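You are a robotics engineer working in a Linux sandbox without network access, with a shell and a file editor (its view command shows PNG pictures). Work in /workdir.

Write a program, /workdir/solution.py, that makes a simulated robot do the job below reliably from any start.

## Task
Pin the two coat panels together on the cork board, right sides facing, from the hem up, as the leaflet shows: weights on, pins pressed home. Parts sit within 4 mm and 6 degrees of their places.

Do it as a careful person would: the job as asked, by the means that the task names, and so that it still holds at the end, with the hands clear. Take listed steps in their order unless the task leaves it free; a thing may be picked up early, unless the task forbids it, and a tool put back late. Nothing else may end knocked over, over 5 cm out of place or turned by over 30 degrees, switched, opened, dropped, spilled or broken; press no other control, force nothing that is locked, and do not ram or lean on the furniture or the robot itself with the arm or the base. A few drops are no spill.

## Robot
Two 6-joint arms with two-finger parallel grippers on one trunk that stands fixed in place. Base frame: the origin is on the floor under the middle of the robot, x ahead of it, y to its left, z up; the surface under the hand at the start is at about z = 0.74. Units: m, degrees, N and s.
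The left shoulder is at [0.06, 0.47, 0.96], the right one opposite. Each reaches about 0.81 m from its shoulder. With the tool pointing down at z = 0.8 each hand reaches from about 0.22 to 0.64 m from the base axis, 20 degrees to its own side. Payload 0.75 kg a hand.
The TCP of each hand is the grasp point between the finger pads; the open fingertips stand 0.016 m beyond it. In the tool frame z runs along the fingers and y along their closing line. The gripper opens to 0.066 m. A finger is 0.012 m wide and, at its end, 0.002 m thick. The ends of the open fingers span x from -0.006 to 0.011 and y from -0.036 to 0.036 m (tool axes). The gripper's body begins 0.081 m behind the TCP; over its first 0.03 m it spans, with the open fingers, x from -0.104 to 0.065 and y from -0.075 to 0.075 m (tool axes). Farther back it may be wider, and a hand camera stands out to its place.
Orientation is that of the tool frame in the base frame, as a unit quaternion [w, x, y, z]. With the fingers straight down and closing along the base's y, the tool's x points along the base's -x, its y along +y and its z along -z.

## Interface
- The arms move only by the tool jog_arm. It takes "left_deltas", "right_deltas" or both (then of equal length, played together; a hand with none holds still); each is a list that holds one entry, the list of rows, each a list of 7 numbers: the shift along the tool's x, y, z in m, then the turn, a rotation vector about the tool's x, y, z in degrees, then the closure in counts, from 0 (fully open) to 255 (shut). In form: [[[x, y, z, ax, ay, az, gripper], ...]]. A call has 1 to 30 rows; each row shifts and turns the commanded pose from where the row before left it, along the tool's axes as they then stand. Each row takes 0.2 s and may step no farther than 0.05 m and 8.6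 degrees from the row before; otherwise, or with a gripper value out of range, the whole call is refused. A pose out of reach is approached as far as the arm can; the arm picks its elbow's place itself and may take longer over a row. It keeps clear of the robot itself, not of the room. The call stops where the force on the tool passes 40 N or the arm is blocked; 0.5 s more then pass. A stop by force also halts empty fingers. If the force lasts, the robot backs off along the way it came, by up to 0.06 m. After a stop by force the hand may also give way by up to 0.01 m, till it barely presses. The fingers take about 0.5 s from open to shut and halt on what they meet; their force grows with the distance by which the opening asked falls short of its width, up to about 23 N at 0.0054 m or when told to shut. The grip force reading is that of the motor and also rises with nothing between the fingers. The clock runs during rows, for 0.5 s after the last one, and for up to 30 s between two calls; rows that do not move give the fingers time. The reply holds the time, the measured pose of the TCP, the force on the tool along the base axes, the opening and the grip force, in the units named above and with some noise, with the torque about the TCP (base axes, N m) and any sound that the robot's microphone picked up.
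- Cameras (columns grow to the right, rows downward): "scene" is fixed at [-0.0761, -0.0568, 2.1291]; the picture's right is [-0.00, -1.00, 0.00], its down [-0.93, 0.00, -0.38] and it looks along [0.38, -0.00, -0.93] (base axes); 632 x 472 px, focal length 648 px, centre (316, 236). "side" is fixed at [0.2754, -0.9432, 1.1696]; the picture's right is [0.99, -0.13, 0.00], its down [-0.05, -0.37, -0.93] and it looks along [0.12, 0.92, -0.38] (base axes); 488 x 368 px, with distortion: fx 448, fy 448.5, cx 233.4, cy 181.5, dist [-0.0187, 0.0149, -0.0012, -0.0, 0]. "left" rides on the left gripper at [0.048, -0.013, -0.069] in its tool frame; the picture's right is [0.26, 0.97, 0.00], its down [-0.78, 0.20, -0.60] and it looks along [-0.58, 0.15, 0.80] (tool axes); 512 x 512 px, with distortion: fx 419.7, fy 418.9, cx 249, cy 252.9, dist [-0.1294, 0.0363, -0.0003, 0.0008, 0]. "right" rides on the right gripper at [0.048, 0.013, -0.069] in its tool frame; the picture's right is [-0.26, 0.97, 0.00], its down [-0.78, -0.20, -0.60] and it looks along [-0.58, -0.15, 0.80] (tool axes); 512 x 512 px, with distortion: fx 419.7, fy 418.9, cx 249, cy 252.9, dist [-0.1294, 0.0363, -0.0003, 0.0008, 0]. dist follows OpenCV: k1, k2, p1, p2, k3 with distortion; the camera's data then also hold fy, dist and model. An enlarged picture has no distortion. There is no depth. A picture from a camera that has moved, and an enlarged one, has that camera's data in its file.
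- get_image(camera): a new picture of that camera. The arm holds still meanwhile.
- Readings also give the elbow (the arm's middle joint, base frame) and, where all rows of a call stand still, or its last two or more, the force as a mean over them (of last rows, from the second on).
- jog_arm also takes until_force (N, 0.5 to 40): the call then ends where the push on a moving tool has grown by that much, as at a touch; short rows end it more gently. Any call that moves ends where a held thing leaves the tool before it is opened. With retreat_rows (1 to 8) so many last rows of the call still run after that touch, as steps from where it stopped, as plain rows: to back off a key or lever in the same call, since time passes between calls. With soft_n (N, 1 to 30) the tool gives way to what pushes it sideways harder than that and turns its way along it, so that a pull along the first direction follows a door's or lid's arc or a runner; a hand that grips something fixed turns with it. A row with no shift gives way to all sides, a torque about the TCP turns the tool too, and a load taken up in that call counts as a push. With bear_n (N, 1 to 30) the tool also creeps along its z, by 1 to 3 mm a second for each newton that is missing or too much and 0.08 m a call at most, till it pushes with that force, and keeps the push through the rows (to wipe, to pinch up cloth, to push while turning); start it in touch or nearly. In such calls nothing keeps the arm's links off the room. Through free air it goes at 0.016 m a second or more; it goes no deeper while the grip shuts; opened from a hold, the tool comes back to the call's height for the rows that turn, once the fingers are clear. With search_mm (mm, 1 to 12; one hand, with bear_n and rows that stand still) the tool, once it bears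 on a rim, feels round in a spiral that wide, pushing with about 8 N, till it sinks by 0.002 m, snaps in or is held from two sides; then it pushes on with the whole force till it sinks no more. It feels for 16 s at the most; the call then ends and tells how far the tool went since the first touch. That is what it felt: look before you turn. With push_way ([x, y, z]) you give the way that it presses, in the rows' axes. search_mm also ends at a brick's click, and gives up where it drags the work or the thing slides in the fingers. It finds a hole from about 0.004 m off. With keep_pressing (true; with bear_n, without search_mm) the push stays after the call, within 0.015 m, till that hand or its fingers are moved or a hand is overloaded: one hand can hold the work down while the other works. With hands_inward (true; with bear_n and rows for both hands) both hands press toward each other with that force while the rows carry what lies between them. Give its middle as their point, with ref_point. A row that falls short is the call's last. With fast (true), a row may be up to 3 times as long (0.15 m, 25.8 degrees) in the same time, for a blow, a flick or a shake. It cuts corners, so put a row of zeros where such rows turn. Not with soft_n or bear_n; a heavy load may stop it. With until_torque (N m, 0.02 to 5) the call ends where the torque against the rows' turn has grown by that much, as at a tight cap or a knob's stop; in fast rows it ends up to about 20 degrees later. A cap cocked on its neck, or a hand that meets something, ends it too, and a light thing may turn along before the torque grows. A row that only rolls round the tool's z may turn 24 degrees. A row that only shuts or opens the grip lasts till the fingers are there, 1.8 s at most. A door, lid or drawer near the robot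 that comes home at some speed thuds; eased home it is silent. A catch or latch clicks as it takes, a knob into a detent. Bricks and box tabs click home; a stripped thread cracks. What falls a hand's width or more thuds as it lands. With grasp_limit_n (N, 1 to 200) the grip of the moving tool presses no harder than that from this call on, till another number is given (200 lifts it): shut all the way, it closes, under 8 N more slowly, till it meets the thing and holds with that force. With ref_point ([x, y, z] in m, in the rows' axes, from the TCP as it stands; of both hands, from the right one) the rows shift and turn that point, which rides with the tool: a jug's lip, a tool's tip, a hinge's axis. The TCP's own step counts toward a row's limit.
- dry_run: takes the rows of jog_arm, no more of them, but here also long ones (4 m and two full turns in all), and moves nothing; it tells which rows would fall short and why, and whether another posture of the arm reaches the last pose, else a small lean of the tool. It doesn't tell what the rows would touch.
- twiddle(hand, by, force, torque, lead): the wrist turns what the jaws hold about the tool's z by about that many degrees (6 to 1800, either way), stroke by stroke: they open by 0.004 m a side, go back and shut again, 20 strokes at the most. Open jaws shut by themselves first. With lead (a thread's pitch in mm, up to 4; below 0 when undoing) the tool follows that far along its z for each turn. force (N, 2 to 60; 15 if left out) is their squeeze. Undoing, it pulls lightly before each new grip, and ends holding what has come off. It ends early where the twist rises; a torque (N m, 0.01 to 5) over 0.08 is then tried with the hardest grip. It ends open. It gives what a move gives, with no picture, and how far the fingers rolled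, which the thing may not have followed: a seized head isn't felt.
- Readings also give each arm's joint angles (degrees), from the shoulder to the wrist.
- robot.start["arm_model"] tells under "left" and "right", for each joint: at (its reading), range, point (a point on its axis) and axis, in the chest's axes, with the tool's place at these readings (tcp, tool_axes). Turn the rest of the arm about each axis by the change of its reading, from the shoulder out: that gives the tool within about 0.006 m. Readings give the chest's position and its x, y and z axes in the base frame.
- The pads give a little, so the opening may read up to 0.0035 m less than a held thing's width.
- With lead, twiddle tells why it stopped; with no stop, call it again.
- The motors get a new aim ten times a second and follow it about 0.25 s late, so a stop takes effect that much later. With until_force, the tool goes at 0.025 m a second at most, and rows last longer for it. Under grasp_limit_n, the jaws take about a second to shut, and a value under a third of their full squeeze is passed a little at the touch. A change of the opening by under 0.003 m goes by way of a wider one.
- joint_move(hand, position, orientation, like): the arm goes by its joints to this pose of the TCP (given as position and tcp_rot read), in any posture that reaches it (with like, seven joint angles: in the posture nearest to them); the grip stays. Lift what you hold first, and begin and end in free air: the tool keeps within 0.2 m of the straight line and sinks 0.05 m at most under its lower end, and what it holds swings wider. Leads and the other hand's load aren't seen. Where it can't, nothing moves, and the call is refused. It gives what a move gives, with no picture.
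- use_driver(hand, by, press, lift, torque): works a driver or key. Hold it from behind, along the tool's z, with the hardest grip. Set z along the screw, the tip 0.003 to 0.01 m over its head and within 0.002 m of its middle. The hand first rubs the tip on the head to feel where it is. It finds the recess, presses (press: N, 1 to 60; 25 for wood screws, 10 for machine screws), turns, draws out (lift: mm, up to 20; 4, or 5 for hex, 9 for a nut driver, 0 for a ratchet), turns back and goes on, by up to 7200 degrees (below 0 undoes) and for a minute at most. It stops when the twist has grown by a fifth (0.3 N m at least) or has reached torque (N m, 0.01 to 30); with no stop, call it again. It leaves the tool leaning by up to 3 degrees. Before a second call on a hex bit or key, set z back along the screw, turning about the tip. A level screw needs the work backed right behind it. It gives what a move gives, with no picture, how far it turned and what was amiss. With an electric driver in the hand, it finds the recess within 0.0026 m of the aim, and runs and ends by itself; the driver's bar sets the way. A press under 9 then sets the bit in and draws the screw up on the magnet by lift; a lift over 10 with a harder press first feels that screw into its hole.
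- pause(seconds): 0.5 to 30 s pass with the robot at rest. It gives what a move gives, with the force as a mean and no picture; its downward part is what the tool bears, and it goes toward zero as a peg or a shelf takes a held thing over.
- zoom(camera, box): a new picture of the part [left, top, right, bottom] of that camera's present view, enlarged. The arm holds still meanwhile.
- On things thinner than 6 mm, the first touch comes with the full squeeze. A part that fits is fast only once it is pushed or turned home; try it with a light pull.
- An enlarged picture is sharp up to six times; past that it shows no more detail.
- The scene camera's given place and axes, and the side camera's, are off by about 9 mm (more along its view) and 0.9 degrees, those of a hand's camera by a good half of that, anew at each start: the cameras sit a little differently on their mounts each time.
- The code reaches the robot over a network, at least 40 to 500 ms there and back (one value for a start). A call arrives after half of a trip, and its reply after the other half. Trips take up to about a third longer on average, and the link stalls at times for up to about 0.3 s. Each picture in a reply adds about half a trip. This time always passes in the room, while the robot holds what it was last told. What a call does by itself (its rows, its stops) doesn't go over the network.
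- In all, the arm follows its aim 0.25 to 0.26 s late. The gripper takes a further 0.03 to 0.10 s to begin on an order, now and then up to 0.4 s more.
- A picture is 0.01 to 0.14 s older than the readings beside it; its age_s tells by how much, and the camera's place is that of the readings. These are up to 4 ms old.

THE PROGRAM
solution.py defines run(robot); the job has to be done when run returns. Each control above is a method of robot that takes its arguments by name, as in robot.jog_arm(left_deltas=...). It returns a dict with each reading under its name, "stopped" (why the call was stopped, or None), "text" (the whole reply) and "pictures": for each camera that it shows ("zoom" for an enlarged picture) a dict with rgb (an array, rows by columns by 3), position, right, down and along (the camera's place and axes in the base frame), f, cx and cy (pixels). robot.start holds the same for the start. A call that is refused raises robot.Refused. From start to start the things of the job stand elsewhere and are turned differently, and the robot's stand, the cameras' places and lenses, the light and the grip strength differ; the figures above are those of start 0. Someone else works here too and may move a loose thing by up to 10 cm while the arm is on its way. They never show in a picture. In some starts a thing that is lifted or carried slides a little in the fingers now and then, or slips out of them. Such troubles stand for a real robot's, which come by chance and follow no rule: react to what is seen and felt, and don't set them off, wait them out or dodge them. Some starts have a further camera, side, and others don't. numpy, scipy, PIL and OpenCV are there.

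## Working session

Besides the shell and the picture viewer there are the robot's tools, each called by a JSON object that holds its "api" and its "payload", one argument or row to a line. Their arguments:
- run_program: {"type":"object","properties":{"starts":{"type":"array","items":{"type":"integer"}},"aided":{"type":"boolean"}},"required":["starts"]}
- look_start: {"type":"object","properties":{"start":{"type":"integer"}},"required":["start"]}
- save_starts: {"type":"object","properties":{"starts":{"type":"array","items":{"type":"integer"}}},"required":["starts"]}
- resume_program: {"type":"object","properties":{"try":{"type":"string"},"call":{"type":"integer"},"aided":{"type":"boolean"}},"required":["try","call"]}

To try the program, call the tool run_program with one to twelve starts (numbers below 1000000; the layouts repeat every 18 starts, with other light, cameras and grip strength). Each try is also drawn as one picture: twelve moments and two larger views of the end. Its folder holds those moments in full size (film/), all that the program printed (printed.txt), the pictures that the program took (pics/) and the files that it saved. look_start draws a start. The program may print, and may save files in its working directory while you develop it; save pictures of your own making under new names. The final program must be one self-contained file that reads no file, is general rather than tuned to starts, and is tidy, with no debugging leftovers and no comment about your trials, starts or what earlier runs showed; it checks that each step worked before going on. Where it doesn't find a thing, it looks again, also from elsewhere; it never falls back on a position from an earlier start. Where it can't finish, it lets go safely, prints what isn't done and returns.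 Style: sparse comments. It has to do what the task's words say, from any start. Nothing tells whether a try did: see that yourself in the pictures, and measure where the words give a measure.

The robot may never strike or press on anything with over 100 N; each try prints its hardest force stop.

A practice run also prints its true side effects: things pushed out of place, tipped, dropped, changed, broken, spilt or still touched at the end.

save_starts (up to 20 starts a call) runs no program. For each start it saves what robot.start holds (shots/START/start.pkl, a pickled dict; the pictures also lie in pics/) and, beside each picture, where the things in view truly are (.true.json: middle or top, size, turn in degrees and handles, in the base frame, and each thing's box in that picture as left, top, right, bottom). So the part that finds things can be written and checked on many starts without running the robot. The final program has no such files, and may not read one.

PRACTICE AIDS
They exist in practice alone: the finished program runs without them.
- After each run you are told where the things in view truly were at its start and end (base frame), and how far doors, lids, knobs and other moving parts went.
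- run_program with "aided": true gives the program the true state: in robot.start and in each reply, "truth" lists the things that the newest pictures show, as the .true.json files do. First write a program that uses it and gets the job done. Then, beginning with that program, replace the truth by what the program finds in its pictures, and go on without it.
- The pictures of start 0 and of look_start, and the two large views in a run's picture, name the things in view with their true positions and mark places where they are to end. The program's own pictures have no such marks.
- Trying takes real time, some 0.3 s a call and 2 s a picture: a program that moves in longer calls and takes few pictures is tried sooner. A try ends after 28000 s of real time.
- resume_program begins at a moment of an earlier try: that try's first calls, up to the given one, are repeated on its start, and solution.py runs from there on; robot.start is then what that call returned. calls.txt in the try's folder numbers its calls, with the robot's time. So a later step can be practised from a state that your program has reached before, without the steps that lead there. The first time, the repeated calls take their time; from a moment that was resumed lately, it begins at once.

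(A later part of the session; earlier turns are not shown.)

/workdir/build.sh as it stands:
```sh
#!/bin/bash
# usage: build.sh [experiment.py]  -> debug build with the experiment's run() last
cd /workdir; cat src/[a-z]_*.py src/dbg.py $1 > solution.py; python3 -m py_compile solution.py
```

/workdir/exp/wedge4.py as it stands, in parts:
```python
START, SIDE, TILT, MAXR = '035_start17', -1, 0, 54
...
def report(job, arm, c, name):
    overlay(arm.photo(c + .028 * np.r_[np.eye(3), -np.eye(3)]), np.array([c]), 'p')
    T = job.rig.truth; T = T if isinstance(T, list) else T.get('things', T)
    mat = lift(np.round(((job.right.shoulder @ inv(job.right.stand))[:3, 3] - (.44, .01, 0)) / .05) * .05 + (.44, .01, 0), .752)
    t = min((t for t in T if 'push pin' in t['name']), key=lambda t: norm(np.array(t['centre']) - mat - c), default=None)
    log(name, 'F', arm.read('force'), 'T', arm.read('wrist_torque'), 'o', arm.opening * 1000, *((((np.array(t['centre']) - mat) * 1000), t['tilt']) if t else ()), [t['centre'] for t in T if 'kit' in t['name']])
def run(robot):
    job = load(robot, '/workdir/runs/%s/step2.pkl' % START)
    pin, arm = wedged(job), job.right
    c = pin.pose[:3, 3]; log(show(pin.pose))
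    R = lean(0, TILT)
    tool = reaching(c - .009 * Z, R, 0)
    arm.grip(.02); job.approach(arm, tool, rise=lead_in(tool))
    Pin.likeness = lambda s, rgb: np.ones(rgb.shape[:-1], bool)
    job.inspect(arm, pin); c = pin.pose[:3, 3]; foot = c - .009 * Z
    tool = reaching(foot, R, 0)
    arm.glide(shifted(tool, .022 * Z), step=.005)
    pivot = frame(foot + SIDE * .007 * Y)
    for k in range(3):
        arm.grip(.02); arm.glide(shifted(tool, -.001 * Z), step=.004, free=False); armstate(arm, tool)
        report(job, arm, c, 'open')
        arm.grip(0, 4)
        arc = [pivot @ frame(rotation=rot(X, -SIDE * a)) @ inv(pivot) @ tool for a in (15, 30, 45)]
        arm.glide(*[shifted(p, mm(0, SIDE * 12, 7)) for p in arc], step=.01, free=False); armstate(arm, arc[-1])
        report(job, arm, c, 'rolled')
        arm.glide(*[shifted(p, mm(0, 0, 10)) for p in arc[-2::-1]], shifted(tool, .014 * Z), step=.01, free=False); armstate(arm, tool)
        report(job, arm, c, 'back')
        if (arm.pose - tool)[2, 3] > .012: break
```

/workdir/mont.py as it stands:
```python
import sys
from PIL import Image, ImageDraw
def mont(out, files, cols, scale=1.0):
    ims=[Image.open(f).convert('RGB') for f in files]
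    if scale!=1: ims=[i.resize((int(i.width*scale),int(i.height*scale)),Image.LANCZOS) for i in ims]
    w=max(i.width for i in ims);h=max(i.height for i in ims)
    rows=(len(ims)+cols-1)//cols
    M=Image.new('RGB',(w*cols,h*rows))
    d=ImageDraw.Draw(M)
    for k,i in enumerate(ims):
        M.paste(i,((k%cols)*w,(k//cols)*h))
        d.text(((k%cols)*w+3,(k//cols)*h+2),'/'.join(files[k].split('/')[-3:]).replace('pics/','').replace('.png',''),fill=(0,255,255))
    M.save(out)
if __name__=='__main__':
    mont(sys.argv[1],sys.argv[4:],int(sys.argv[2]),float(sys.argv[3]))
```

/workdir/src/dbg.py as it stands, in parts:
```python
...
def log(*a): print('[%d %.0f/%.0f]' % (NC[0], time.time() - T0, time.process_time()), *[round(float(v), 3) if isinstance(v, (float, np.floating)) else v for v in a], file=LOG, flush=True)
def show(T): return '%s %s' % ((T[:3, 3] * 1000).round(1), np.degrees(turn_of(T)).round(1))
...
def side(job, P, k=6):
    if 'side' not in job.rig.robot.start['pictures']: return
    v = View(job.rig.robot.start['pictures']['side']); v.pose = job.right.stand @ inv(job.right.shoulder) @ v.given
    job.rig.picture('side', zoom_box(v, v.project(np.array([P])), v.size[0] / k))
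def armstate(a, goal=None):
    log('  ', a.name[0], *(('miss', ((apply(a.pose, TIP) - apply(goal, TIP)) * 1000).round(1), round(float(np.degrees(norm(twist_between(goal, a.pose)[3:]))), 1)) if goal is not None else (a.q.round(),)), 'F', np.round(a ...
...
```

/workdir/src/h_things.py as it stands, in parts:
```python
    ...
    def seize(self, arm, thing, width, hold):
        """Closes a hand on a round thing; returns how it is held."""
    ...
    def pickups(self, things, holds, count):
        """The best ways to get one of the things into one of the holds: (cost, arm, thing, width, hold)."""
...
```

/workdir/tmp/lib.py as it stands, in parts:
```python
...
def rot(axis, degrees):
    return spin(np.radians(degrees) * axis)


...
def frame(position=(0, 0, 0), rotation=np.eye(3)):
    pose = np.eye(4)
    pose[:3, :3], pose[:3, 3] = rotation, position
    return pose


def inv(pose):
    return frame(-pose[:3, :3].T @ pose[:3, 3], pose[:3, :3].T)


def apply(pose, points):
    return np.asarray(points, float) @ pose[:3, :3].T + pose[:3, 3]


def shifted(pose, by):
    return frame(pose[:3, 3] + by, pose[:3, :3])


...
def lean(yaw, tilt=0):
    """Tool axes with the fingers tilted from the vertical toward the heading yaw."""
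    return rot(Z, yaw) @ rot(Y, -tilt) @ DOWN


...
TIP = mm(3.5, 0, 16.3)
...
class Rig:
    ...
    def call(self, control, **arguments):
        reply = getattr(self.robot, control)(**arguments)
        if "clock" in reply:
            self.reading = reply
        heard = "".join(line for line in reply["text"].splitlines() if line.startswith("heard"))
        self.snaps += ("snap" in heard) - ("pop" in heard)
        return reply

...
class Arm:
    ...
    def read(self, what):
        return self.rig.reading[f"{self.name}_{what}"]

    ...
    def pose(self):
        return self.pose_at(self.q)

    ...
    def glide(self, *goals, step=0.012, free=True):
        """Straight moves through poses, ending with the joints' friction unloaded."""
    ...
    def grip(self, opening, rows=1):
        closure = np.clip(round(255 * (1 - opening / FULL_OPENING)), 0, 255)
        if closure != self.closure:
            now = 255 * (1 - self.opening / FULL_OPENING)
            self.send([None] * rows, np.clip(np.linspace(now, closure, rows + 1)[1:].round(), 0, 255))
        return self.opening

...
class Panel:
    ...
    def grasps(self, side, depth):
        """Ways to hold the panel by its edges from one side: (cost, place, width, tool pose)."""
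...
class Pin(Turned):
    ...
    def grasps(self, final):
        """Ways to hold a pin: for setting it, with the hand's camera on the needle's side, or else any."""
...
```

{"api": "resume_program", "payload": {
  "try": "035_start17",
  "call": 54,
  "aided": true
}}

```text
start 17: the program ran to its end; ended at 144 s after 19 calls; force stops 0; side effects: none; picture: runs/039_start17/film.png
truly, at the start (base frame, m): trial side panel middle [0.443, 0.276, 0.764], turned -90.0 degrees; trial front panel middle [0.443, -0.129, 0.764], turned 90.0 degrees; brass cloth weight middle [0.381, 0.512, 0.761], turned -91.0 degrees; brass cloth weight middle [0.518, 0.386, 0.765], turned 139.0 degrees; push pin middle [0.301, -0.239, 0.754], turned -26.0 degrees; push pin middle [0.363, -0.344, 0.754], turned -60.0 degrees; push pin middle [0.377, -0.219, 0.754], turned -16.0 degrees; push pin middle [0.45, -0.37, 0.754], turned -102.0 degrees; push pin middle [0.426, -0.273, 0.768], turned 17.0 degrees; push pin middle [0.497, -0.358, 0.754], turned -143.0 degrees; push pin middle [0.48, -0.253, 0.768], turned -90.0 degrees; push pin middle [0.566, -0.363, 0.754], turned -37.0 degrees; push pin middle [0.584, -0.223, 0.754], turned 111.0 degrees; pinning board middle [0.44, 0.06, 0.761], turned -90.0 degrees; seam kit board middle [0.44, 0.06, 0.752], turned -90.0 degrees
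truly, at the end (base frame, m): trial side panel middle [0.441, 0.273, 0.764], turned -90.0 degrees; trial front panel middle [0.438, -0.132, 0.764], turned 90.0 degrees; brass cloth weight middle [0.381, 0.511, 0.761], turned -91.0 degrees; brass cloth weight middle [0.517, 0.383, 0.765], turned 139.0 degrees; push pin middle [0.295, -0.241, 0.755], turned -26.0 degrees; push pin middle [0.356, -0.346, 0.755], turned -61.0 degrees; push pin middle [0.372, -0.221, 0.755], turned -16.0 degrees; push pin middle [0.443, -0.372, 0.755], turned -103.0 degrees; push pin middle [0.419, -0.275, 0.768], turned 17.0 degrees; push pin middle [0.473, -0.256, 0.768], turned -90.0 degrees; push pin middle [0.559, -0.367, 0.755], turned -37.0 degrees; push pin middle [0.578, -0.226, 0.755], turned 111.0 degrees; seam kit board middle [0.436, 0.057, 0.752], turned -90.0 degrees; pinning board middle [0.436, 0.057, 0.761], turned -90.0 degrees
```

```bash
cd /workdir && ./L "." | cut -c1-220; python3 mont.py tmp/m.png 5 0.4 $(ls -d runs/* | tail -1)/k*_p.png
```

```text
54 [-14. -332.1 24.] [-3.6 1.4 0.]
55 cheapest get there with the right hand 0.047
57 inspect red pin [-14. -332.13 24.] now [0.08 0.2 0.03] 2.644
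57 shown red pin 0.712 1.0 97 [-13.9 -331.9 24.] [-5.2 3.5 0.] [0.06 0.09 0.99]
59 r miss [1.7 -0. 1.1] 0.2 F [-2 -2 2] o 19.8
60 open F [-1.8, -2.2, 1.9] T [0.04, -0.08, -0.01] o 19.8 [-14. -283. 16.] 3 [[0.44, 0.06, 0.752]]
62 r miss [-3.9 -6. 6.6] 1.0 F [1 5 2] o 13.2
63 rolled F [1.1, 4.6, 2.1] T [-0.08, 0.16, 0.09] o 13.2 [-20. -288. 17.] 19 [[0.437, 0.057, 0.752]]
64 r miss [-0.2 -4.4 11.6] 0.6 F [0 -3 -2] o 9.9
65 back F [-0.1, -3.0, -1.5] T [-0.05, 0.16, -0.03] o 9.9 [-20. -285. 18.] 1 [[0.437, 0.057, 0.752]]
67 r miss [-0.4 -0.1 1.] 0.1 F [-4 -3 4] o 20.5
68 open F [-4.1, -3.0, 3.6] T [-0.11, 0.03, 0.0] o 20.5 [-20. -285. 17.] 0 [[0.437, 0.057, 0.752]]
69 STOPPED jog_arm stopped in row 4 (right hand): the held thing left the tool; the commanded 
70 r miss [3.5 -9.1 14.5] 1.1 F [1 0 -2] o 0.0
71 rolled F [1.0, 0.1, -2.4] T [-0.01, -0.05, -0.07] o 0.0 [-21. -285. 16.] 0 [[0.436, 0.057, 0.752]]
72 r miss [3.6 1.8 21.] 1.0 F [0 -2 0] o 0.0
73 back F [-0.2, -1.6, -0.3] T [0.07, -0.06, -0.01] o 0.0 [-21. -285. 16.] 0 [[0.436, 0.057, 0.752]]
```

View /workdir/tmp/m.png

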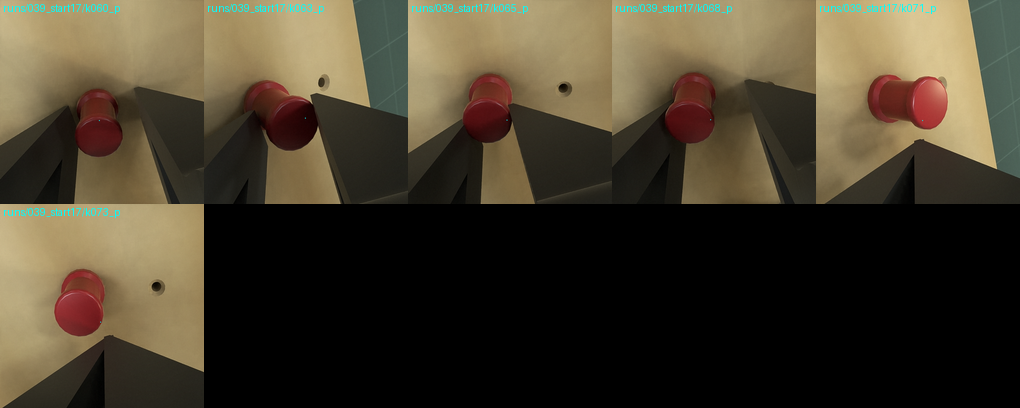

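```bash
cd /workdir && python3 - <<'EOF'
s = open('exp/wedge3.py').read()
i = s.index("    arm.glide(shifted(tool, .022 * Z)")
s = s[:i] + '''    arm.glide(shifted(tool, .022 * Z), step=.005)
    pivot = frame(foot + SIDE * .007 * Y)
    arm.glide(tool, step=.004, free=False); armstate(arm, tool)
    arm.grip(0, 4)
    for z in (6, 10):
        arm.glide(shifted(tool, z * .001 * Z), step=.003, free=False)
        for k in range(2):
            job.rig.call('pause', seconds=6); armstate(arm, tool); report(job, arm, c, 'pull %d' % z)
    arc = [shifted(pivot @ frame(rotation=rot(X, -SIDE * a)) @ inv(pivot) @ tool, .003 * Z) for a in (0, 15, 30, 45)]
    arm.glide(*arc, step=.005, free=False)
    for k in range(3):
        armstate(arm, arc[-1]); report(job, arm, c, 'rolled'); job.rig.call('pause', seconds=5)
    arm.grip(.03)
    for k in range(4):
        report(job, arm, c, 'free'); job.rig.call('pause', seconds=2)
'''
open('exp/wedge4.py', 'w').write(s)
EOF
./build.sh exp/wedge4.py
```

```text
(no output)
```

{"api": "resume_program", "payload": {
  "try": "035_start17",
  "call": 54,
  "aided": true
}}

```text
start 17: the program ran to its end; ended at 189 s after 32 calls; force stops 0; side effects: seam kit is still touched; picture: runs/040_start17/film.png
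truly, at the start (base frame, m): trial side panel middle [0.443, 0.276, 0.764], turned -90.0 degrees; trial front panel middle [0.443, -0.129, 0.764], turned 90.0 degrees; brass cloth weight middle [0.381, 0.512, 0.761], turned -91.0 degrees; brass cloth weight middle [0.518, 0.386, 0.765], turned 139.0 degrees; push pin middle [0.301, -0.239, 0.754], turned -26.0 degrees; push pin middle [0.363, -0.344, 0.754], turned -60.0 degrees; push pin middle [0.377, -0.219, 0.754], turned -16.0 degrees; push pin middle [0.45, -0.37, 0.754], turned -102.0 degrees; push pin middle [0.426, -0.273, 0.768], turned 17.0 degrees; push pin middle [0.497, -0.358, 0.754], turned -143.0 degrees; push pin middle [0.48, -0.253, 0.768], turned -90.0 degrees; push pin middle [0.566, -0.363, 0.754], turned -37.0 degrees; push pin middle [0.584, -0.223, 0.754], turned 111.0 degrees; pinning board middle [0.44, 0.06, 0.761], turned -90.0 degrees; seam kit board middle [0.44, 0.06, 0.752], turned -90.0 degrees
truly, at the end (base frame, m): trial side panel middle [0.443, 0.276, 0.764], turned -90.0 degrees; trial front panel middle [0.443, -0.129, 0.764], turned 90.0 degrees; brass cloth weight middle [0.381, 0.512, 0.761], turned -91.0 degrees; brass cloth weight middle [0.518, 0.386, 0.765], turned 139.0 degrees; push pin middle [0.3, -0.239, 0.755], turned -26.0 degrees; push pin middle [0.363, -0.344, 0.755], turned -61.0 degrees; push pin middle [0.377, -0.219, 0.755], turned -16.0 degrees; push pin middle [0.425, -0.272, 0.77], turned 18.0 degrees; push pin middle [0.497, -0.358, 0.755], turned -143.0 degrees; push pin middle [0.48, -0.252, 0.768], turned -90.0 degrees; push pin middle [0.565, -0.363, 0.755], turned -37.0 degrees; push pin middle [0.584, -0.223, 0.755], turned 111.0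 degrees; seam kit board middle [0.44, 0.06, 0.752], turned -90.0 degrees; pinning board middle [0.44, 0.06, 0.761], turned -90.0 degrees
```

```bash
cd /workdir && ./L "." | cut -c1-220; python3 mont.py tmp/m.png 6 0.35 $(ls -d runs/* | tail -1)/k*_p.png
```

```text
54 [-14. -332.1 24.] [-3.6 1.4 0.]
55 cheapest get there with the right hand 0.047
57 inspect red pin [-14. -332.13 24.] now [0.35 0.09 0.] 2.121
57 shown red pin 0.727 1.0 93 [-13.6 -332. 24.] [-5.6 1.9 -0.] [0.03 0.1 0.99]
59 r miss [-0.5 0.2 1.] 0.2 F [-1 0 3] o 19.5
62 r miss [0.7 -1.8 3.] 0.4 F [1 0 -4] o 9.9
63 pull 6 F [1.3, -0.4, -4.1] T [0.06, -0.04, -0.01] o 9.9 [-14. -283. 16.] 0 [[0.44, 0.06, 0.752]]
64 r miss [0.5 -1.8 3.1] 0.4 F [2 -1 -4] o 9.9
65 pull 6 F [1.9, -0.9, -4.5] T [0.0, -0.05, -0.04] o 9.9 [-14. -283. 17.] 0 [[0.44, 0.06, 0.752]]
67 r miss [-0.1 -2.1 4.] 0.3 F [6 3 -8] o 9.9
68 pull 10 F [5.6, 3.2, -8.2] T [0.0, 0.06, -0.04] o 9.9 [-15. -283. 17.] 0 [[0.44, 0.06, 0.752]]
69 r miss [-0.1 -2.2 4.5] 0.3 F [5 1 -8] o 9.9
70 pull 10 F [5.3, 1.1, -7.6] T [-0.03, -0.01, -0.01] o 9.9 [-15. -283. 18.] 0 [[0.44, 0.06, 0.752]]
71 r miss [1. -2.4 -0.6] 0.6 F [-1 -4 1] o 12.9
72 rolled F [-0.9, -4.0, 0.6] T [-0.18, 0.11, 0.02] o 12.9 [-15. -287. 18.] 30 [[0.44, 0.06, 0.752]]
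73 r miss [1.1 -3.3 -1.1] 0.5 F [0 -4 -3] o 10.6
74 rolled F [0.4, -4.3, -2.8] T [-0.12, 0.09, 0.02] o 10.6 [-15. -288. 19.] 39 [[0.44, 0.06, 0.752]]
75 r miss [1. -3.4 -1.3] 0.6 F [-1 -4 -2] o 9.9
76 rolled F [-1.4, -3.6, -2.0] T [-0.14, -0.03, 0.0] o 9.9 [-15. -288. 19.] 43 [[0.44, 0.06, 0.752]]
79 free F [-1.6, -0.4, 5.6] T [0.07, 0.18, 0.08] o 29.0 [-15. -285. 19.] 37 [[0.44, 0.06, 0.752]]
81 free F [1.3, 0.1, 4.9] T [0.07, 0.17, 0.05] o 29.0 [-15. -285. 19.] 31 [[0.44, 0.06, 0.752]]
83 free F [0.4, 0.3, 4.2] T [0.07, 0.15, 0.05] o 29.0 [-15. -284. 19.] 19 [[0.44, 0.06, 0.752]]
85 free F [1.2, 0.1, 5.0] T [0.06, 0.12, 0.04] o 29.0 [-15. -283. 19.] 10 [[0.44, 0.06, 0.752]]
```

View /workdir/tmp/m.png

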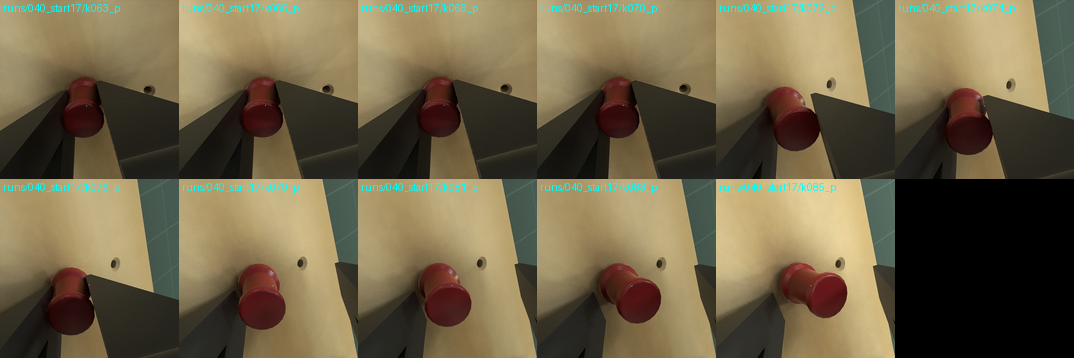

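```bash
cd /workdir && python3 - <<'EOF'
s = open('exp/wedge3.py').read()
i = s.index("    arm.glide(shifted(tool, .022 * Z)")
s = s[:i] + '''    arm.glide(shifted(tool, .022 * Z), step=.005)
    pivot = frame(foot + SIDE * .007 * Y)
    arm.glide(tool, step=.004, free=False); armstate(arm, tool)
    arm.grip(0, 4)
    def at(a, z=0): return shifted(pivot @ frame(rotation=rot(X, -SIDE * a)) @ inv(pivot) @ tool, z * .001 * Z)
    arm.glide(at(15, 5), at(30, 6), step=.003, free=False)
    for a in (45, 50, 55, 59, 62):
        arm.glide(at(a, 9), step=.003, free=False)
        for k in range(2):
            job.rig.call('pause', seconds=5); armstate(arm, at(a)); report(job, arm, c, 'rolled %d' % a)
        if (arm.pose - at(a))[2, 3] > .007: break
'''
open('exp/wedge4.py', 'w').write(s)
EOF
./build.sh exp/wedge4.py
```

```text
(no output)
```

{"api": "resume_program", "payload": {
  "try": "035_start17",
  "call": 54,
  "aided": true
}}

```text
start 17: the program ran to its end; ended at 186 s after 27 calls; force stops 0; side effects: seam pin is still touched; picture: runs/041_start17/film.png
truly, at the start (base frame, m): trial side panel middle [0.443, 0.276, 0.764], turned -90.0 degrees; trial front panel middle [0.443, -0.129, 0.764], turned 90.0 degrees; brass cloth weight middle [0.381, 0.512, 0.761], turned -91.0 degrees; brass cloth weight middle [0.518, 0.386, 0.765], turned 139.0 degrees; push pin middle [0.301, -0.239, 0.754], turned -26.0 degrees; push pin middle [0.363, -0.344, 0.754], turned -60.0 degrees; push pin middle [0.377, -0.219, 0.754], turned -16.0 degrees; push pin middle [0.45, -0.37, 0.754], turned -102.0 degrees; push pin middle [0.426, -0.273, 0.768], turned 17.0 degrees; push pin middle [0.497, -0.358, 0.754], turned -143.0 degrees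; push pin middle [0.48, -0.253, 0.768], turned -90.0 degrees; push pin middle [0.566, -0.363, 0.754], turned -37.0 degrees; push pin middle [0.584, -0.223, 0.754], turned 111.0 degrees; pinning board middle [0.44, 0.06, 0.761], turned -90.0 degrees; seam kit board middle [0.44, 0.06, 0.752], turned -90.0 degrees
truly, at the end (base frame, m): trial side panel middle [0.443, 0.276, 0.764], turned -90.0 degrees; trial front panel middle [0.443, -0.129, 0.764], turned 90.0 degrees; brass cloth weight middle [0.381, 0.512, 0.761], turned -91.0 degrees; brass cloth weight middle [0.518, 0.386, 0.765], turned 139.0 degrees; push pin middle [0.3, -0.239, 0.755], turned -26.0 degrees; push pin middle [0.363, -0.344, 0.755], turned -60.0 degrees; push pin middle [0.377, -0.219, 0.755], turned -16.0 degrees; push pin middle [0.427, -0.273, 0.778], turned 9.0 degrees; push pin middle [0.497, -0.358, 0.755], turned -143.0 degrees; push pin middle [0.48, -0.252, 0.768], turned -90.0 degrees; push pin middle [0.566, -0.363, 0.755], turned -37.0 degrees; push pin middle [0.584, -0.222, 0.755], turned 111.0 degrees; seam kit board middle [0.44, 0.06, 0.752], turned -90.0 degrees; pinning board middle [0.44, 0.06, 0.761], turned -90.0 degrees
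```

```bash
cd /workdir && ./L "." | cut -c1-220; python3 mont.py tmp/m.png 6 0.35 $(ls -d runs/* | tail -1)/k*_p.png
```

```text
54 [-14. -332.1 24.] [-3.6 1.4 0.]
55 cheapest get there with the right hand 0.047
57 inspect red pin [-14. -332.13 24.] now [0.08 0.2 0.03] 2.644
57 shown red pin 0.712 1.0 97 [-13.9 -331.9 24.] [-5.2 3.5 0.] [0.06 0.09 0.99]
59 r miss [1.7 0.8 1.1] 0.3 F [4 2 3] o 19.5
63 r miss [-0.4 -4.1 3.9] 0.6 F [-1 -7 -1] o 11.2
64 rolled 45 F [-1.3, -6.6, -1.1] T [-0.24, -0.02, -0.06] o 11.2 [-15. -287. 19.] 37 [[0.44, 0.06, 0.752]]
65 r miss [-0.6 -4.8 3.5] 0.7 F [-1 -4 -6] o 10.2
66 rolled 45 F [-1.1, -4.3, -5.7] T [-0.22, -0.07, -0.09] o 10.2 [-15. -287. 19.] 42 [[0.44, 0.06, 0.752]]
68 r miss [-0.7 -5.1 3.7] 0.7 F [-1 -2 -5] o 9.9
69 rolled 50 F [-0.7, -2.5, -4.6] T [-0.28, -0.07, -0.05] o 9.9 [-15. -287. 19.] 47 [[0.44, 0.06, 0.752]]
70 r miss [-0.7 -4.9 4.] 0.7 F [-1 -2 -5] o 9.9
71 rolled 50 F [-1.3, -2.5, -5.2] T [-0.31, -0.06, -0.04] o 9.9 [-15. -287. 20.] 48 [[0.44, 0.06, 0.752]]
73 r miss [-0.9 -4.7 3.7] 1.0 F [0 -3 -6] o 9.9
74 rolled 55 F [-0.5, -2.9, -5.6] T [-0.34, -0.11, -0.06] o 9.9 [-15. -287. 20.] 53 [[0.44, 0.06, 0.752]]
75 r miss [-0.3 -1.7 6.4] 0.7 F [0 0 -1] o 9.9
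76 rolled 55 F [0.3, -0.1, -1.4] T [-0.11, -0.01, -0.02] o 9.9 [-14. -284. 23.] 54 [[0.44, 0.06, 0.752]]
78 r miss [0.6 -0.5 9.5] 0.1 F [1 0 -1] o 9.9
79 rolled 59 F [0.9, 0.4, -1.3] T [-0.02, 0.03, 0.04] o 9.9 [-13. -283. 26.] 58 [[0.44, 0.06, 0.752]]
80 r miss [0.5 -0.6 9.6] 0.1 F [1 -1 0] o 9.9
81 rolled 59 F [0.6, -0.9, -0.2] T [-0.01, 0.05, 0.01] o 9.9 [-13. -283. 26.] 59 [[0.44, 0.06, 0.752]]
```

View /workdir/tmp/m.png

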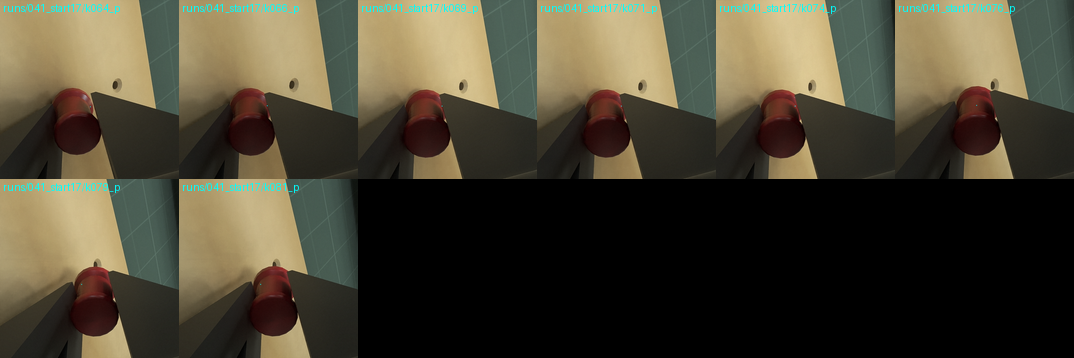

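```bash
cd /workdir && python3 - <<'EOF'
s = open('exp/wedge3.py').read().replace('035_start17', '035_start10')
i = s.index("    R = lean(0, TILT)")
s = s[:i] + '''    holds = [(c, arm, w, h) for c, w, h in pin.grasps(False)]
    _, arm, pin, width, hold = job.pickups([pin], holds, 1)[0]
    hold = job.seize(arm, pin, width, hold)
    tool = arm.pose; log(show(pin.pose), pin.pose[:3, 2], 'tool', tool[:3, 2], apply(tool, TIP) * 1000)
    side(job, c); report(job, arm, c, 'gripped')
    pivot = frame(apply(pin.pose, pin.foot)); axis = np.cross(Z, pin.pose[:3, 2])
    def at(a, z=0): return shifted(pivot @ frame(rotation=rot(axis, a)) @ inv(pivot) @ tool, z * .001 * Z)
    for a in (0, 10, 20, 30):
        arm.glide(at(a, 9), step=.003, free=False)
        for k in range(2):
            job.rig.call('pause', seconds=5); armstate(arm, at(a)); report(job, arm, c, 'rolled %d' % a)
        if (arm.pose - at(a))[2, 3] > .007: break
'''
open('exp/wedge4.py', 'w').write(s)
EOF
./build.sh exp/wedge4.py
```

```text
(no output)
```

{"api": "resume_program", "payload": {
  "try": "035_start10",
  "call": 53,
  "aided": true
}}

```text
start 10: the program ran to its end; ended at 179 s after 22 calls; force stops 0; side effects: seam pin is still touched; picture: runs/042_start10/film.png
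truly, at the start (base frame, m): trial side panel middle [0.493, 0.176, 0.764], turned -90.0 degrees; trial front panel middle [0.493, -0.229, 0.764], turned 90.0 degrees; brass cloth weight middle [0.451, 0.377, 0.765], turned 78.0 degrees; brass cloth weight middle [0.575, 0.283, 0.765], turned -176.0 degrees; push pin middle [0.373, -0.312, 0.754], turned -102.0 degrees; push pin middle [0.316, -0.383, 0.754], turned -131.0 degrees; push pin middle [0.434, -0.332, 0.763], turned 180.0 degrees; push pin middle [0.405, -0.472, 0.754], turned 60.0 degrees; push pin middle [0.48, -0.353, 0.768], turned -90.0 degrees; push pin middle [0.492, -0.495, 0.754], turned -1.0 degrees; push pin middle [0.53, -0.353, 0.768], turned -90.0 degrees; push pin middle [0.521, -0.471, 0.755], turned -69.0 degrees; push pin middle [0.602, -0.324, 0.754], turned -108.0 degrees; pinning board middle [0.49, -0.04, 0.761], turned -90.0 degrees; seam kit board middle [0.49, -0.04, 0.752], turned -90.0 degrees
truly, at the end (base frame, m): trial side panel middle [0.493, 0.176, 0.764], turned -90.0 degrees; trial front panel middle [0.492, -0.229, 0.764], turned 90.0 degrees; brass cloth weight middle [0.451, 0.377, 0.765], turned 78.0 degrees; brass cloth weight middle [0.575, 0.283, 0.765], turned -176.0 degrees; push pin middle [0.372, -0.311, 0.755], turned -102.0 degrees; push pin middle [0.314, -0.382, 0.755], turned -131.0 degrees; push pin middle [0.435, -0.33, 0.769], turned 180.0 degrees; push pin middle [0.403, -0.472, 0.755], turned 59.0 degrees; push pin middle [0.479, -0.352, 0.768], turned -90.0 degrees; push pin middle [0.492, -0.495, 0.754], turned -1.0 degrees; push pin middle [0.529, -0.353, 0.768], turned -90.0 degrees; push pin middle [0.52, -0.471, 0.755], turned -69.0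 degrees; push pin middle [0.601, -0.324, 0.755], turned -108.0 degrees; seam kit board middle [0.489, -0.04, 0.752], turned -90.0 degrees; pinning board middle [0.489, -0.04, 0.761], turned -90.0 degrees
```

```bash
cd /workdir && ./L "." | cut -c1-220; python3 mont.py tmp/m.png 5 0.4 $(ls -d runs/* | tail -1)/k*.png
```

```text
53 [-57.1 -285.1 5.5] [0.3 -127.2 -127.2]
53 cheapest grip the white pin 0.083
54 cheapest get there with the right hand 0.083
56 inspect white pin [-57.13 -285.06 5.5] now [2.9 -1.7 0.] 1.201
56 shown white pin 0.729 1.0 89 [-54.2 -286.8 5.5] [1.1 126.8 126.8] [0.02 1. 0.]
56 cheapest grip the white pin 0.164
57 r miss [-1.4 -1.4 -0.9] 0.4 F [-2 -1 -1] o 18.0
58 r miss [0.2 -0.4 -0.1] 0.2 F [1 1 0] o 18.0
59 r miss [-1.6 -0.1 -0.3] 0.6 F [-6 -2 0] o 9.4
59 [-54.2 -286.8 5.5] [1.1 126.8 126.8] [0.02 1. 0.] tool [-0.01 -0.34 -0.94] [-55.83 -287.29 2.49]
60 gripped F [-6.2, -2.4, -0.4] T [0.11, -0.11, -0.04] o 9.4 [-56. -292. 11.] 90 [[0.49, -0.04, 0.752]]
62 r miss [-1.5 0.1 1.7] 0.6 F [5 2 -8] o 9.4
63 rolled 0 F [5.2, 2.5, -8.1] T [0.28, -0.07, 0.09] o 9.4 [-57. -292. 12.] 87 [[0.489, -0.04, 0.752]]
64 r miss [-1.7 0.1 2.] 0.5 F [5 1 -8] o 9.4
65 rolled 0 F [4.6, 1.3, -8.5] T [0.25, -0.06, 0.04] o 9.4 [-57. -292. 12.] 87 [[0.489, -0.04, 0.752]]
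67 r miss [-1.7 -1.1 4.9] 0.7 F [-1 -2 -6] o 9.7
68 rolled 10 F [-1.3, -2.0, -5.7] T [0.22, -0.06, 0.12] o 9.7 [-57. -292. 13.] 86 [[0.489, -0.04, 0.752]]
69 r miss [-1.7 -1. 5.3] 0.7 F [-1 -2 -5] o 9.7
70 rolled 10 F [-1.0, -1.6, -5.4] T [0.21, -0.08, 0.07] o 9.7 [-57. -292. 13.] 85 [[0.489, -0.04, 0.752]]
72 r miss [0.1 -0.3 9.3] 0.2 F [1 0 0] o 9.7
73 rolled 20 F [0.9, 0.5, -0.3] T [-0.05, -0.03, 0.02] o 9.7 [-55. -290. 16.] 92 [[0.489, -0.04, 0.752]]
74 r miss [0.3 -0.2 9.6] 0.2 F [0 0 -1] o 9.7
75 rolled 20 F [0.0, -0.3, -0.7] T [-0.04, -0.01, 0.02] o 9.7 [-55. -290. 17.] 92 [[0.489, -0.04, 0.752]]
```

View /workdir/tmp/m.png

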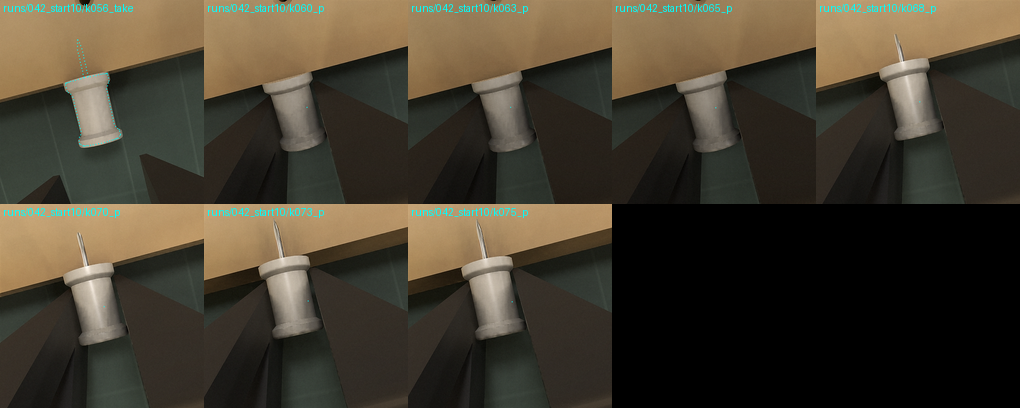

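```bash
cd /workdir && W=140 ./R 034_start10 87 217 "fix|cheapest|seen|board|dump|[lr] miss|shown|NOTE|glance"; echo; W=140 ./R 034_start3 90 191 "fix|cheapest|seen|board|dump|[lr] miss|shown|NOTE|glance"
```

```text
87 wide panel 0.98 [-0.3 -0.1 0.] [0. -0. 0.1]
87 STEP 3 lay the wide panel True clock 179.1
87 turn right [3.5 -22.2 -8.3] [-0. -0. -175.1] [-90.6 -32.4 9.6] [-169.1 -9.2 -55.] [-126.2 28.4 211.] [-89.4 11.8 -11.8]
97 REFUSED joint_move it found no way there; nothing moved
110 REFUSED joint_move it found no way there; nothing moved
116 let go at [-2.9 -3.3 1.2] [-0.1 -0.3 -0.4]
122 narrow panel 0.987 [-3.3 12.8 3.] [0. 1.2 -0.2]
122 wide panel 0.992 [-0. 2.2 0.] [0. 0. -0.]
122 push left [-10.71 37.74 18.12] [-12.91 30.41 18.12] 25.0
133 narrow panel 0.992 [-3.1 11.9 3.] [0. 1.2 -0.6]
133 wide panel 0.986 [-0.3 0. 0.] [0. -0. 0.]
133 carry right 0.042 [-36.5 -26.4 11.3] [9.9 -179.7 -0.]
147 let go at [-0.7 -1.5 3.1] [0.3 -0.4 -0.]
152 narrow panel 0.948 [-0. 1. 0.] [0. -0. 0.1]
152 wide panel 1.0 [-0.1 0.2 0.] [0. 0. 0.1]
152 push right [29.27 5.1 20.12] [27.61 -1.2 20.12] 25.0
160 narrow panel 0.959 [4.1 1.6 0.] [-0. 0. 0.1]
160 wide panel 0.913 [1.5 3.2 0.] [-0. 0. 0.1]
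160 push left [8.52 33.33 18.12] [3.73 25.52 18.12] 25.0
170 narrow panel 0.985 [3.4 -0.3 0.] [-0. 0. -0.2]
170 wide panel 0.938 [1.3 0.5 0.] [-0. -0. -0.2]
170 push left [-2.65 32.94 18.12] [-6.95 27.53 18.12] 25.0
180 narrow panel 0.982 [3.2 -0.3 0.] [-0. 0. -0.2]
180 wide panel 0.939 [1.3 0.5 0.] [-0. 0. -0.2]
180 push left [-2.75 32.79 18.12] [-7.01 27.44 18.12] 25.0
190 narrow panel 0.969 [3. -0.3 0.] [-0. 0. -0.2]
190 wide panel 0.93 [1.1 0.5 0.] [0. 0. -0.2]
190 push right [158.28 -3.04 21.22] [150.03 1.09 21.22] 40.0
204 narrow panel 0.977 [2.1 -0.1 0.] [-0. 0. 0.]
204 wide panel 1.0 [2.1 0.3 0.] [0. 0. 0.]
204 push right [129.56 27.37 19.23] [122.96 23.16 19.23] 40.0
217 narrow panel 0.966 [-0.1 0.1 0.] [-0. 0. -0.2]
217 wide panel 1.0 [0.1 0.5 0.] [0. 0. -0.2]
217 STEP 4 lay the narrow panel True clock 437.4
217 fetch left brass weight 0.044 tilt 0.0 h -8.0

90 wide panel 0.836 [-0.3 -0.2 0.] [0. -0. 0.1]
90 STEP 3 lay the wide panel True clock 167.5
90 turn right [3.5 -22.2 -8.3] [-0. -0. -175.1] [-70.6 -30.3 9.6] [-169. -9.8 -54.9] [-163.5 -13. 210.9] [-89.4 11.8 -11.8]
100 REFUSED joint_move it found no way there; nothing moved
113 REFUSED joint_move it found no way there; nothing moved
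118 let go at [-2.4 -1.8 0.6] [-0.1 -0.2 0.2]
124 narrow panel 0.937 [-2.2 6.7 3.] [0. 1.2 0.1]
124 wide panel 1.0 [0.4 0.2 0.] [0. 0. 0.]
124 carry right 0.042 [-41.3 -26.9 13.2] [-8.8 159.8 1.5]
139 let go at [-0.7 -2. 3.6] [-0.1 -0.3 -0.]
144 narrow panel 0.852 [-1.2 -0.4 0.] [0. 0. 0.2]
144 wide panel 1.0 [0.7 1.1 0.] [0. 0. -0.]
144 push left [7.29 32.65 18.12] [3.67 26.76 18.12] 25.0
155 narrow panel 0.859 [-1.2 -0.3 0.] [-0. 0. 0.2]
155 wide panel 1.0 [0.5 0.4 0.] [0. 0. 0.]
155 shift right 0.042 [-41.3 -26.9 17.2] [-8.8 159.8 1.5]
162 let go at [-1.6 0.2 1.2] [0.4 -0.1 0.1]
167 narrow panel 0.943 [1. 1.9 0.] [-0. 0. -0.4]
167 wide panel 1.0 [0.8 0.4 0.] [0. 0. 0.1]
167 push left [-14.35 3.03 21.22] [-16.89 -4.2 21.22] 40.0
177 narrow panel 0.973 [1.2 -0.2 0.] [0. 0. -0.]
177 wide panel 1.0 [0.9 0.5 0.] [-0. 0. 0.1]
177 shift right 0.042 [-41.3 -26.9 17.2] [-8.8 159.8 1.5]
186 let go at [-1. -1.8 1.3] [0.2 -0.3 0.3]
191 narrow panel 0.789 [-0.3 0.1 0.] [0. 0. 0.]
191 wide panel 1.0 [-0.3 0.6 0.] [0. 0. -0.]
191 STEP 4 lay the narrow panel True clock 374.9
191 fetch left brass weight 0.042 tilt 0.0 h -8.0
```

```bash
cd /workdir && W=140 ./R 034_start10 100 122 "fix|cheapest|seen|board|dump|shown|NOTE"; echo; W=140 ./R 034_start3 108 124 "fix|cheapest|seen|board|dump|shown|NOTE"; echo;  W=140 ./R 034_start15 100 159 "fix|cheapest|seen|board|dump|shown|NOTE"; echo;  W=140 ./R 034_start1 110 128 "fix|cheapest|seen|board|dump|shown|NOTE"; ls runs/034_start10/k11* runs/034_start3/k11*
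```

```text
102 glance 0.844 [-0.1 1.5 1.2] [0.6 0.1 -0.1]
104 glance 0.881 [-0.3 -0.7 0.8] [-1.1 -1.2 0.1]
105 l miss [-0.1 -0.9 -0.7] 0.2 F [0 0 -1] o 62.3
110 glance 0.804 [-0.1 0.3 -0.7] [0. 0.5 -0.2]
110 REFUSED joint_move it found no way there; nothing moved
113 glance 0.747 [0.6 -2.3 0.4] [0.5 0.1 -0.3]
114 l miss [0.9 0.2 2.] 0.3 F [-4 9 0] o 46.1
115 l miss [3.5 1.8 1.1] 0.5 F [1 -4 0] o 46.1
116 l miss [-1.1 -1.8 0.9] 0.5 F [5 -14 1] o 46.1
116 let go at [-2.9 -3.3 1.2] [-0.1 -0.3 -0.4]
122 narrow panel 0.987 [-3.3 12.8 3.] [0. 1.2 -0.2]
122 wide panel 0.992 [-0. 2.2 0.] [0. 0. -0.]
122 push left [-10.71 37.74 18.12] [-12.91 30.41 18.12] 25.0

108 l miss [-0.1 -0.8 0.5] 0.2 F [0 -1 0] o 61.0
113 glance 0.775 [0.1 -0.2 -2.] [-3.9 -0.8 0.1]
113 REFUSED joint_move it found no way there; nothing moved
116 glance 0.753 [0.2 -1.5 0.6] [-0.7 -0.6 -0.1]
117 l miss [1.4 0.5 3.7] 0.2 F [-5 8 0] o 44.4
118 l miss [-0.3 -1. 0.5] 0.3 F [8 -13 2] o 44.4
118 let go at [-2.4 -1.8 0.6] [-0.1 -0.2 0.2]
124 narrow panel 0.937 [-2.2 6.7 3.] [0. 1.2 0.1]
124 wide panel 1.0 [0.4 0.2 0.] [0. 0. 0.]
124 carry right 0.042 [-41.3 -26.9 13.2] [-8.8 159.8 1.5]

100 glance 0.879 [-6.8 -0.6 0.3] [0.2 0.3 0.]
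102 glance 0.914 [0.1 -0.9 0.2] [-0.4 -0.9 -0.1]
103 l miss [0.6 -0.1 -0.7] 0.3 F [0 1 -1] o 63.0
108 glance 0.866 [-0.1 0.2 -1.2] [0.1 0.7 -0.]
108 REFUSED joint_move it found no way there; nothing moved
112 glance 0.917 [0. -0.5 -0.8] [-0.7 -0.2 -0.1]
113 l miss [0.4 0.7 2.1] 0.3 F [-1 5 0] o 45.7
114 l miss [0.5 1.4 3.3] 0.1 F [-3 7 -1] o 45.7
115 l miss [-0.2 -0.8 4.3] 0.2 F [-2 8 1] o 45.7
115 let go at [-2.3 -1.6 4.4] [-0.1 -0.1 0.1]
121 narrow panel 0.938 [-2.4 39.9 0.] [-0. 0. 0.4]
121 wide panel 0.961 [-0.3 -0.5 0.] [-0. -0. 0.]
121 push right [-9.32 46.18 18.01] [-7.32 1.05 18.01] 0.0
126 r miss [1.9 0.7 2.6] 0.4 F [-7 -8 0] o 0.0
127 r miss [0. 0.6 0.2] 0.3 F [3 4 0] o 0.0
128 r miss [0.2 0.6 0.1] 0.4 F [1 2 2] o 0.0
129 r miss [0.3 0.6 0.1] 0.4 F [4 5 5] o 0.0
130 r miss [0.2 0.6 0.1] 0.5 F [4 6 3] o 0.0
136 narrow panel 0.905 [3.9 -0.3 -0.] [-0. -0. -0.2]
136 wide panel 1.0 [0. -0.3 0.] [0. 0. 0.1]
136 push right [160.63 0.93 21.22] [151.51 -1.08 21.22] 40.0
140 r miss [1.1 0.7 -1.4] 0.2 F [-1 0 -1] o 0.0
141 r miss [1.7 -0. -0.7] 0.4 F [-4 -2 0] o 0.0
142 r miss [1.2 0.1 -0.2] 0.5 F [1 1 -1] o 0.0
143 r miss [0.1 -1.1 0.] 0.5 F [-1 -2 0] o 0.0
149 narrow panel 0.793 [0. 1.5 0.] [-0. 0. -0.4]
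149 wide panel 0.981 [-0. -0.3 0.] [-0. 0. 0.1]
149 push right [-28.9 6.58 18.] [-31.37 -0.18 18.] 0.0
151 r miss [0. -0.7 0.2] 0.2 F [-4 -5 0] o 0.0
152 r miss [-0.6 1.8 0.2] 0.4 F [-5 -3 0] o 0.0
153 r miss [-0.9 1.7 0.] 0.4 F [-3 -1 -2] o 0.0
154 r miss [-1. 1.7 -0.1] 0.4 F [-1 1 3] o 0.0
155 r miss [-1.3 0.7 0.1] 0.6 F [1 2 0] o 0.0
159 narrow panel 0.942 [-0.3 -0.3 0.] [-0. 0. 0.1]
159 wide panel 0.991 [-0.1 -0.3 0.] [0. 0. 0.1]
159 STEP 4 lay the narrow panel True clock 290.0
159 fetch left brass weight 0.232 tilt 20.0 h -7.759

110 glance 0.901 [-0.8 -0.5 0.2] [-1. 0.4 -0.]
111 l miss [-0. 0.2 -0.2] 0.3 F [1 0 -2] o 56.0
116 glance 0.855 [0.3 -0.2 -0.2] [0. -0.1 -0.1]
119 glance 0.915 [0.5 -1.1 -0.2] [0.7 0. -0.]
120 l miss [1.2 0.8 1.3] 0.2 F [-3 3 0] o 39.4
121 l miss [2.3 0.7 0.5] 0.2 F [2 -3 0] o 39.4
122 l miss [1.9 0.1 0.7] 0.3 F [6 -6 0] o 39.4
123 l miss [1.8 0.8 1.4] 0.5 F [-2 6 0] o 39.4
123 let go at [-0.3 -0.1 1.5] [-0.2 -0.4 0.3]
128 narrow panel 0.897 [-0.3 0.2 0.] [-0. 0. 0.1]
128 wide panel 1.0 [0.3 -0.2 -0.] [-0. 0. 0.1]
128 STEP 4 lay the narrow panel True clock 257.0
128 fetch left brass weight 0.05 tilt 0.0 h -8.0
runs/034_start10/k110_glance.png
runs/034_start10/k113_glance.png
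runs/034_start3/k113_glance.png
runs/034_start3/k116_glance.png
```

```bash
cd /workdir && python3 mont.py tmp/m.png 3 1.0 runs/034_start10/k110_glance.png runs/034_start10/k113_glance.png runs/034_start3/k116_glance.png
```

```text
(no output)
```

View /workdir/tmp/m.png

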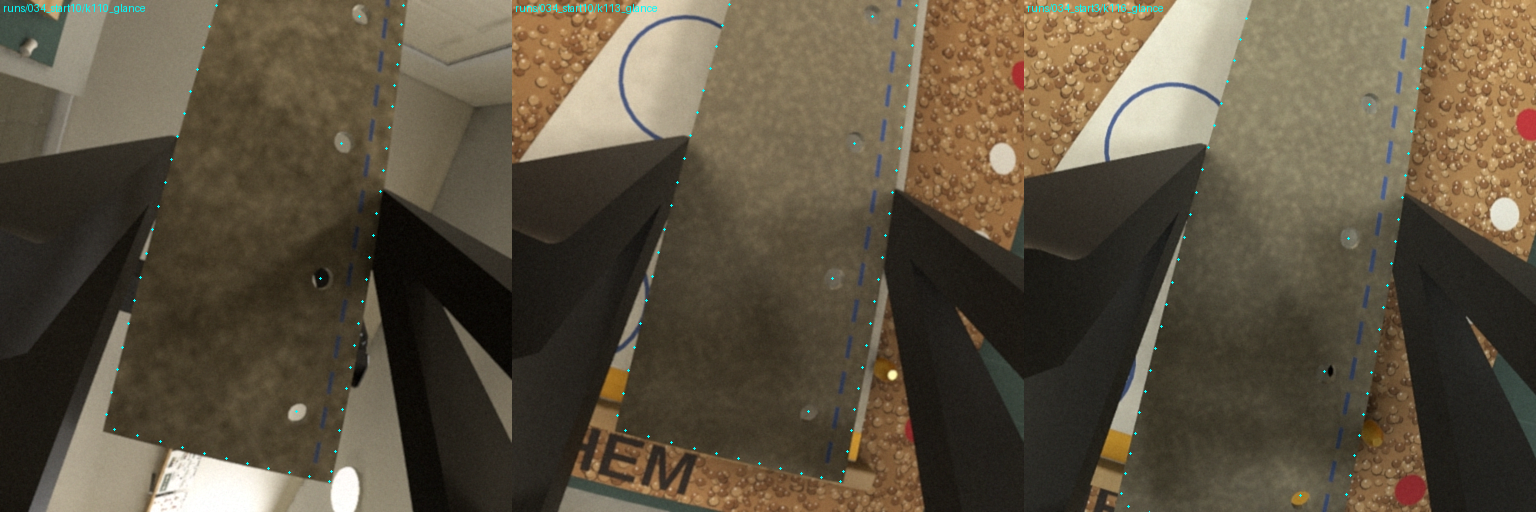

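```bash
cd /workdir && grep -B3 "FAILURE" runs/034_start15/log.txt | grep -E "inspect|shown|FAILURE" | tr -s ' ' | cut -c1-150 | head -14; ls runs/034_start15/k*take.png | xargs -n1 basename | xargs;  python3 mont.py tmp/m.png 5 0.6 $(ls runs/034_start15/k*take.png | head -10)
```

```text
[176 482/54] inspect brass weight [-114.79 24.81 32. ] now [ 1.25 -3.61 -0. ] 0.0
[176 482/54] shown brass weight 0.717 0.952 268 [-113.5 21.2 32. ] [-0. -0. -0.] [-0. 0. 1.]
[176 482/54] FAILURE the weight is not on its ring
[262 886/93] inspect white pin [ -59.95 -313.22 24. ] now [-0.73 0.07 -0.02] 4.853
[262 886/93] shown white pin 0.504 0.476 106 [ -60.7 -313.2 24. ] [ 0.5 -4.5 0. ] [-0.08 -0.01 1. ]
[262 886/93] FAILURE the white pin is not where it was
[279 937/118] inspect white pin [ -60.09 -313.09 24. ] now [ 0.4 0.72 -0.05] 0.345
[279 937/118] shown white pin 0.573 0.429 105 [ -59.7 -312.4 24. ] [-0.8 -0.4 0. ] [-0.01 0.01 1. ]
[279 937/118] FAILURE the white pin is not where it was
[330 1146/146] inspect white pin [ -60.04 -313.12 24. ] now [ 0.25 1.11 -0.01] 0.72
[330 1146/146] shown white pin 0.545 0.405 106 [ -59.8 -312. 24. ] [-1.3 -1.1 0. ] [-0.02 0.02 1. ]
[330 1146/146] FAILURE the white pin is not where it was
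[347 1195/170] inspect white pin [ -85.11 -358.2 23.99] now [-1.63 -1.54 0.01] 1.858
[347 1195/170] shown white pin 0.546 0.31 105 [ -86.7 -359.7 24. ] [ 0.3 -0.3 0. ] [-0.01 -0.01 1. ]
k162_take.png k176_take.png k191_take.png k204_take.png k209_take.png k222_take.png k229_take.png k262_take.png k279_take.png k297_take.png k330_take.png k347_take.png k365_take.png k382_take.png k399_take.png k416_take.png k433_take.png
```

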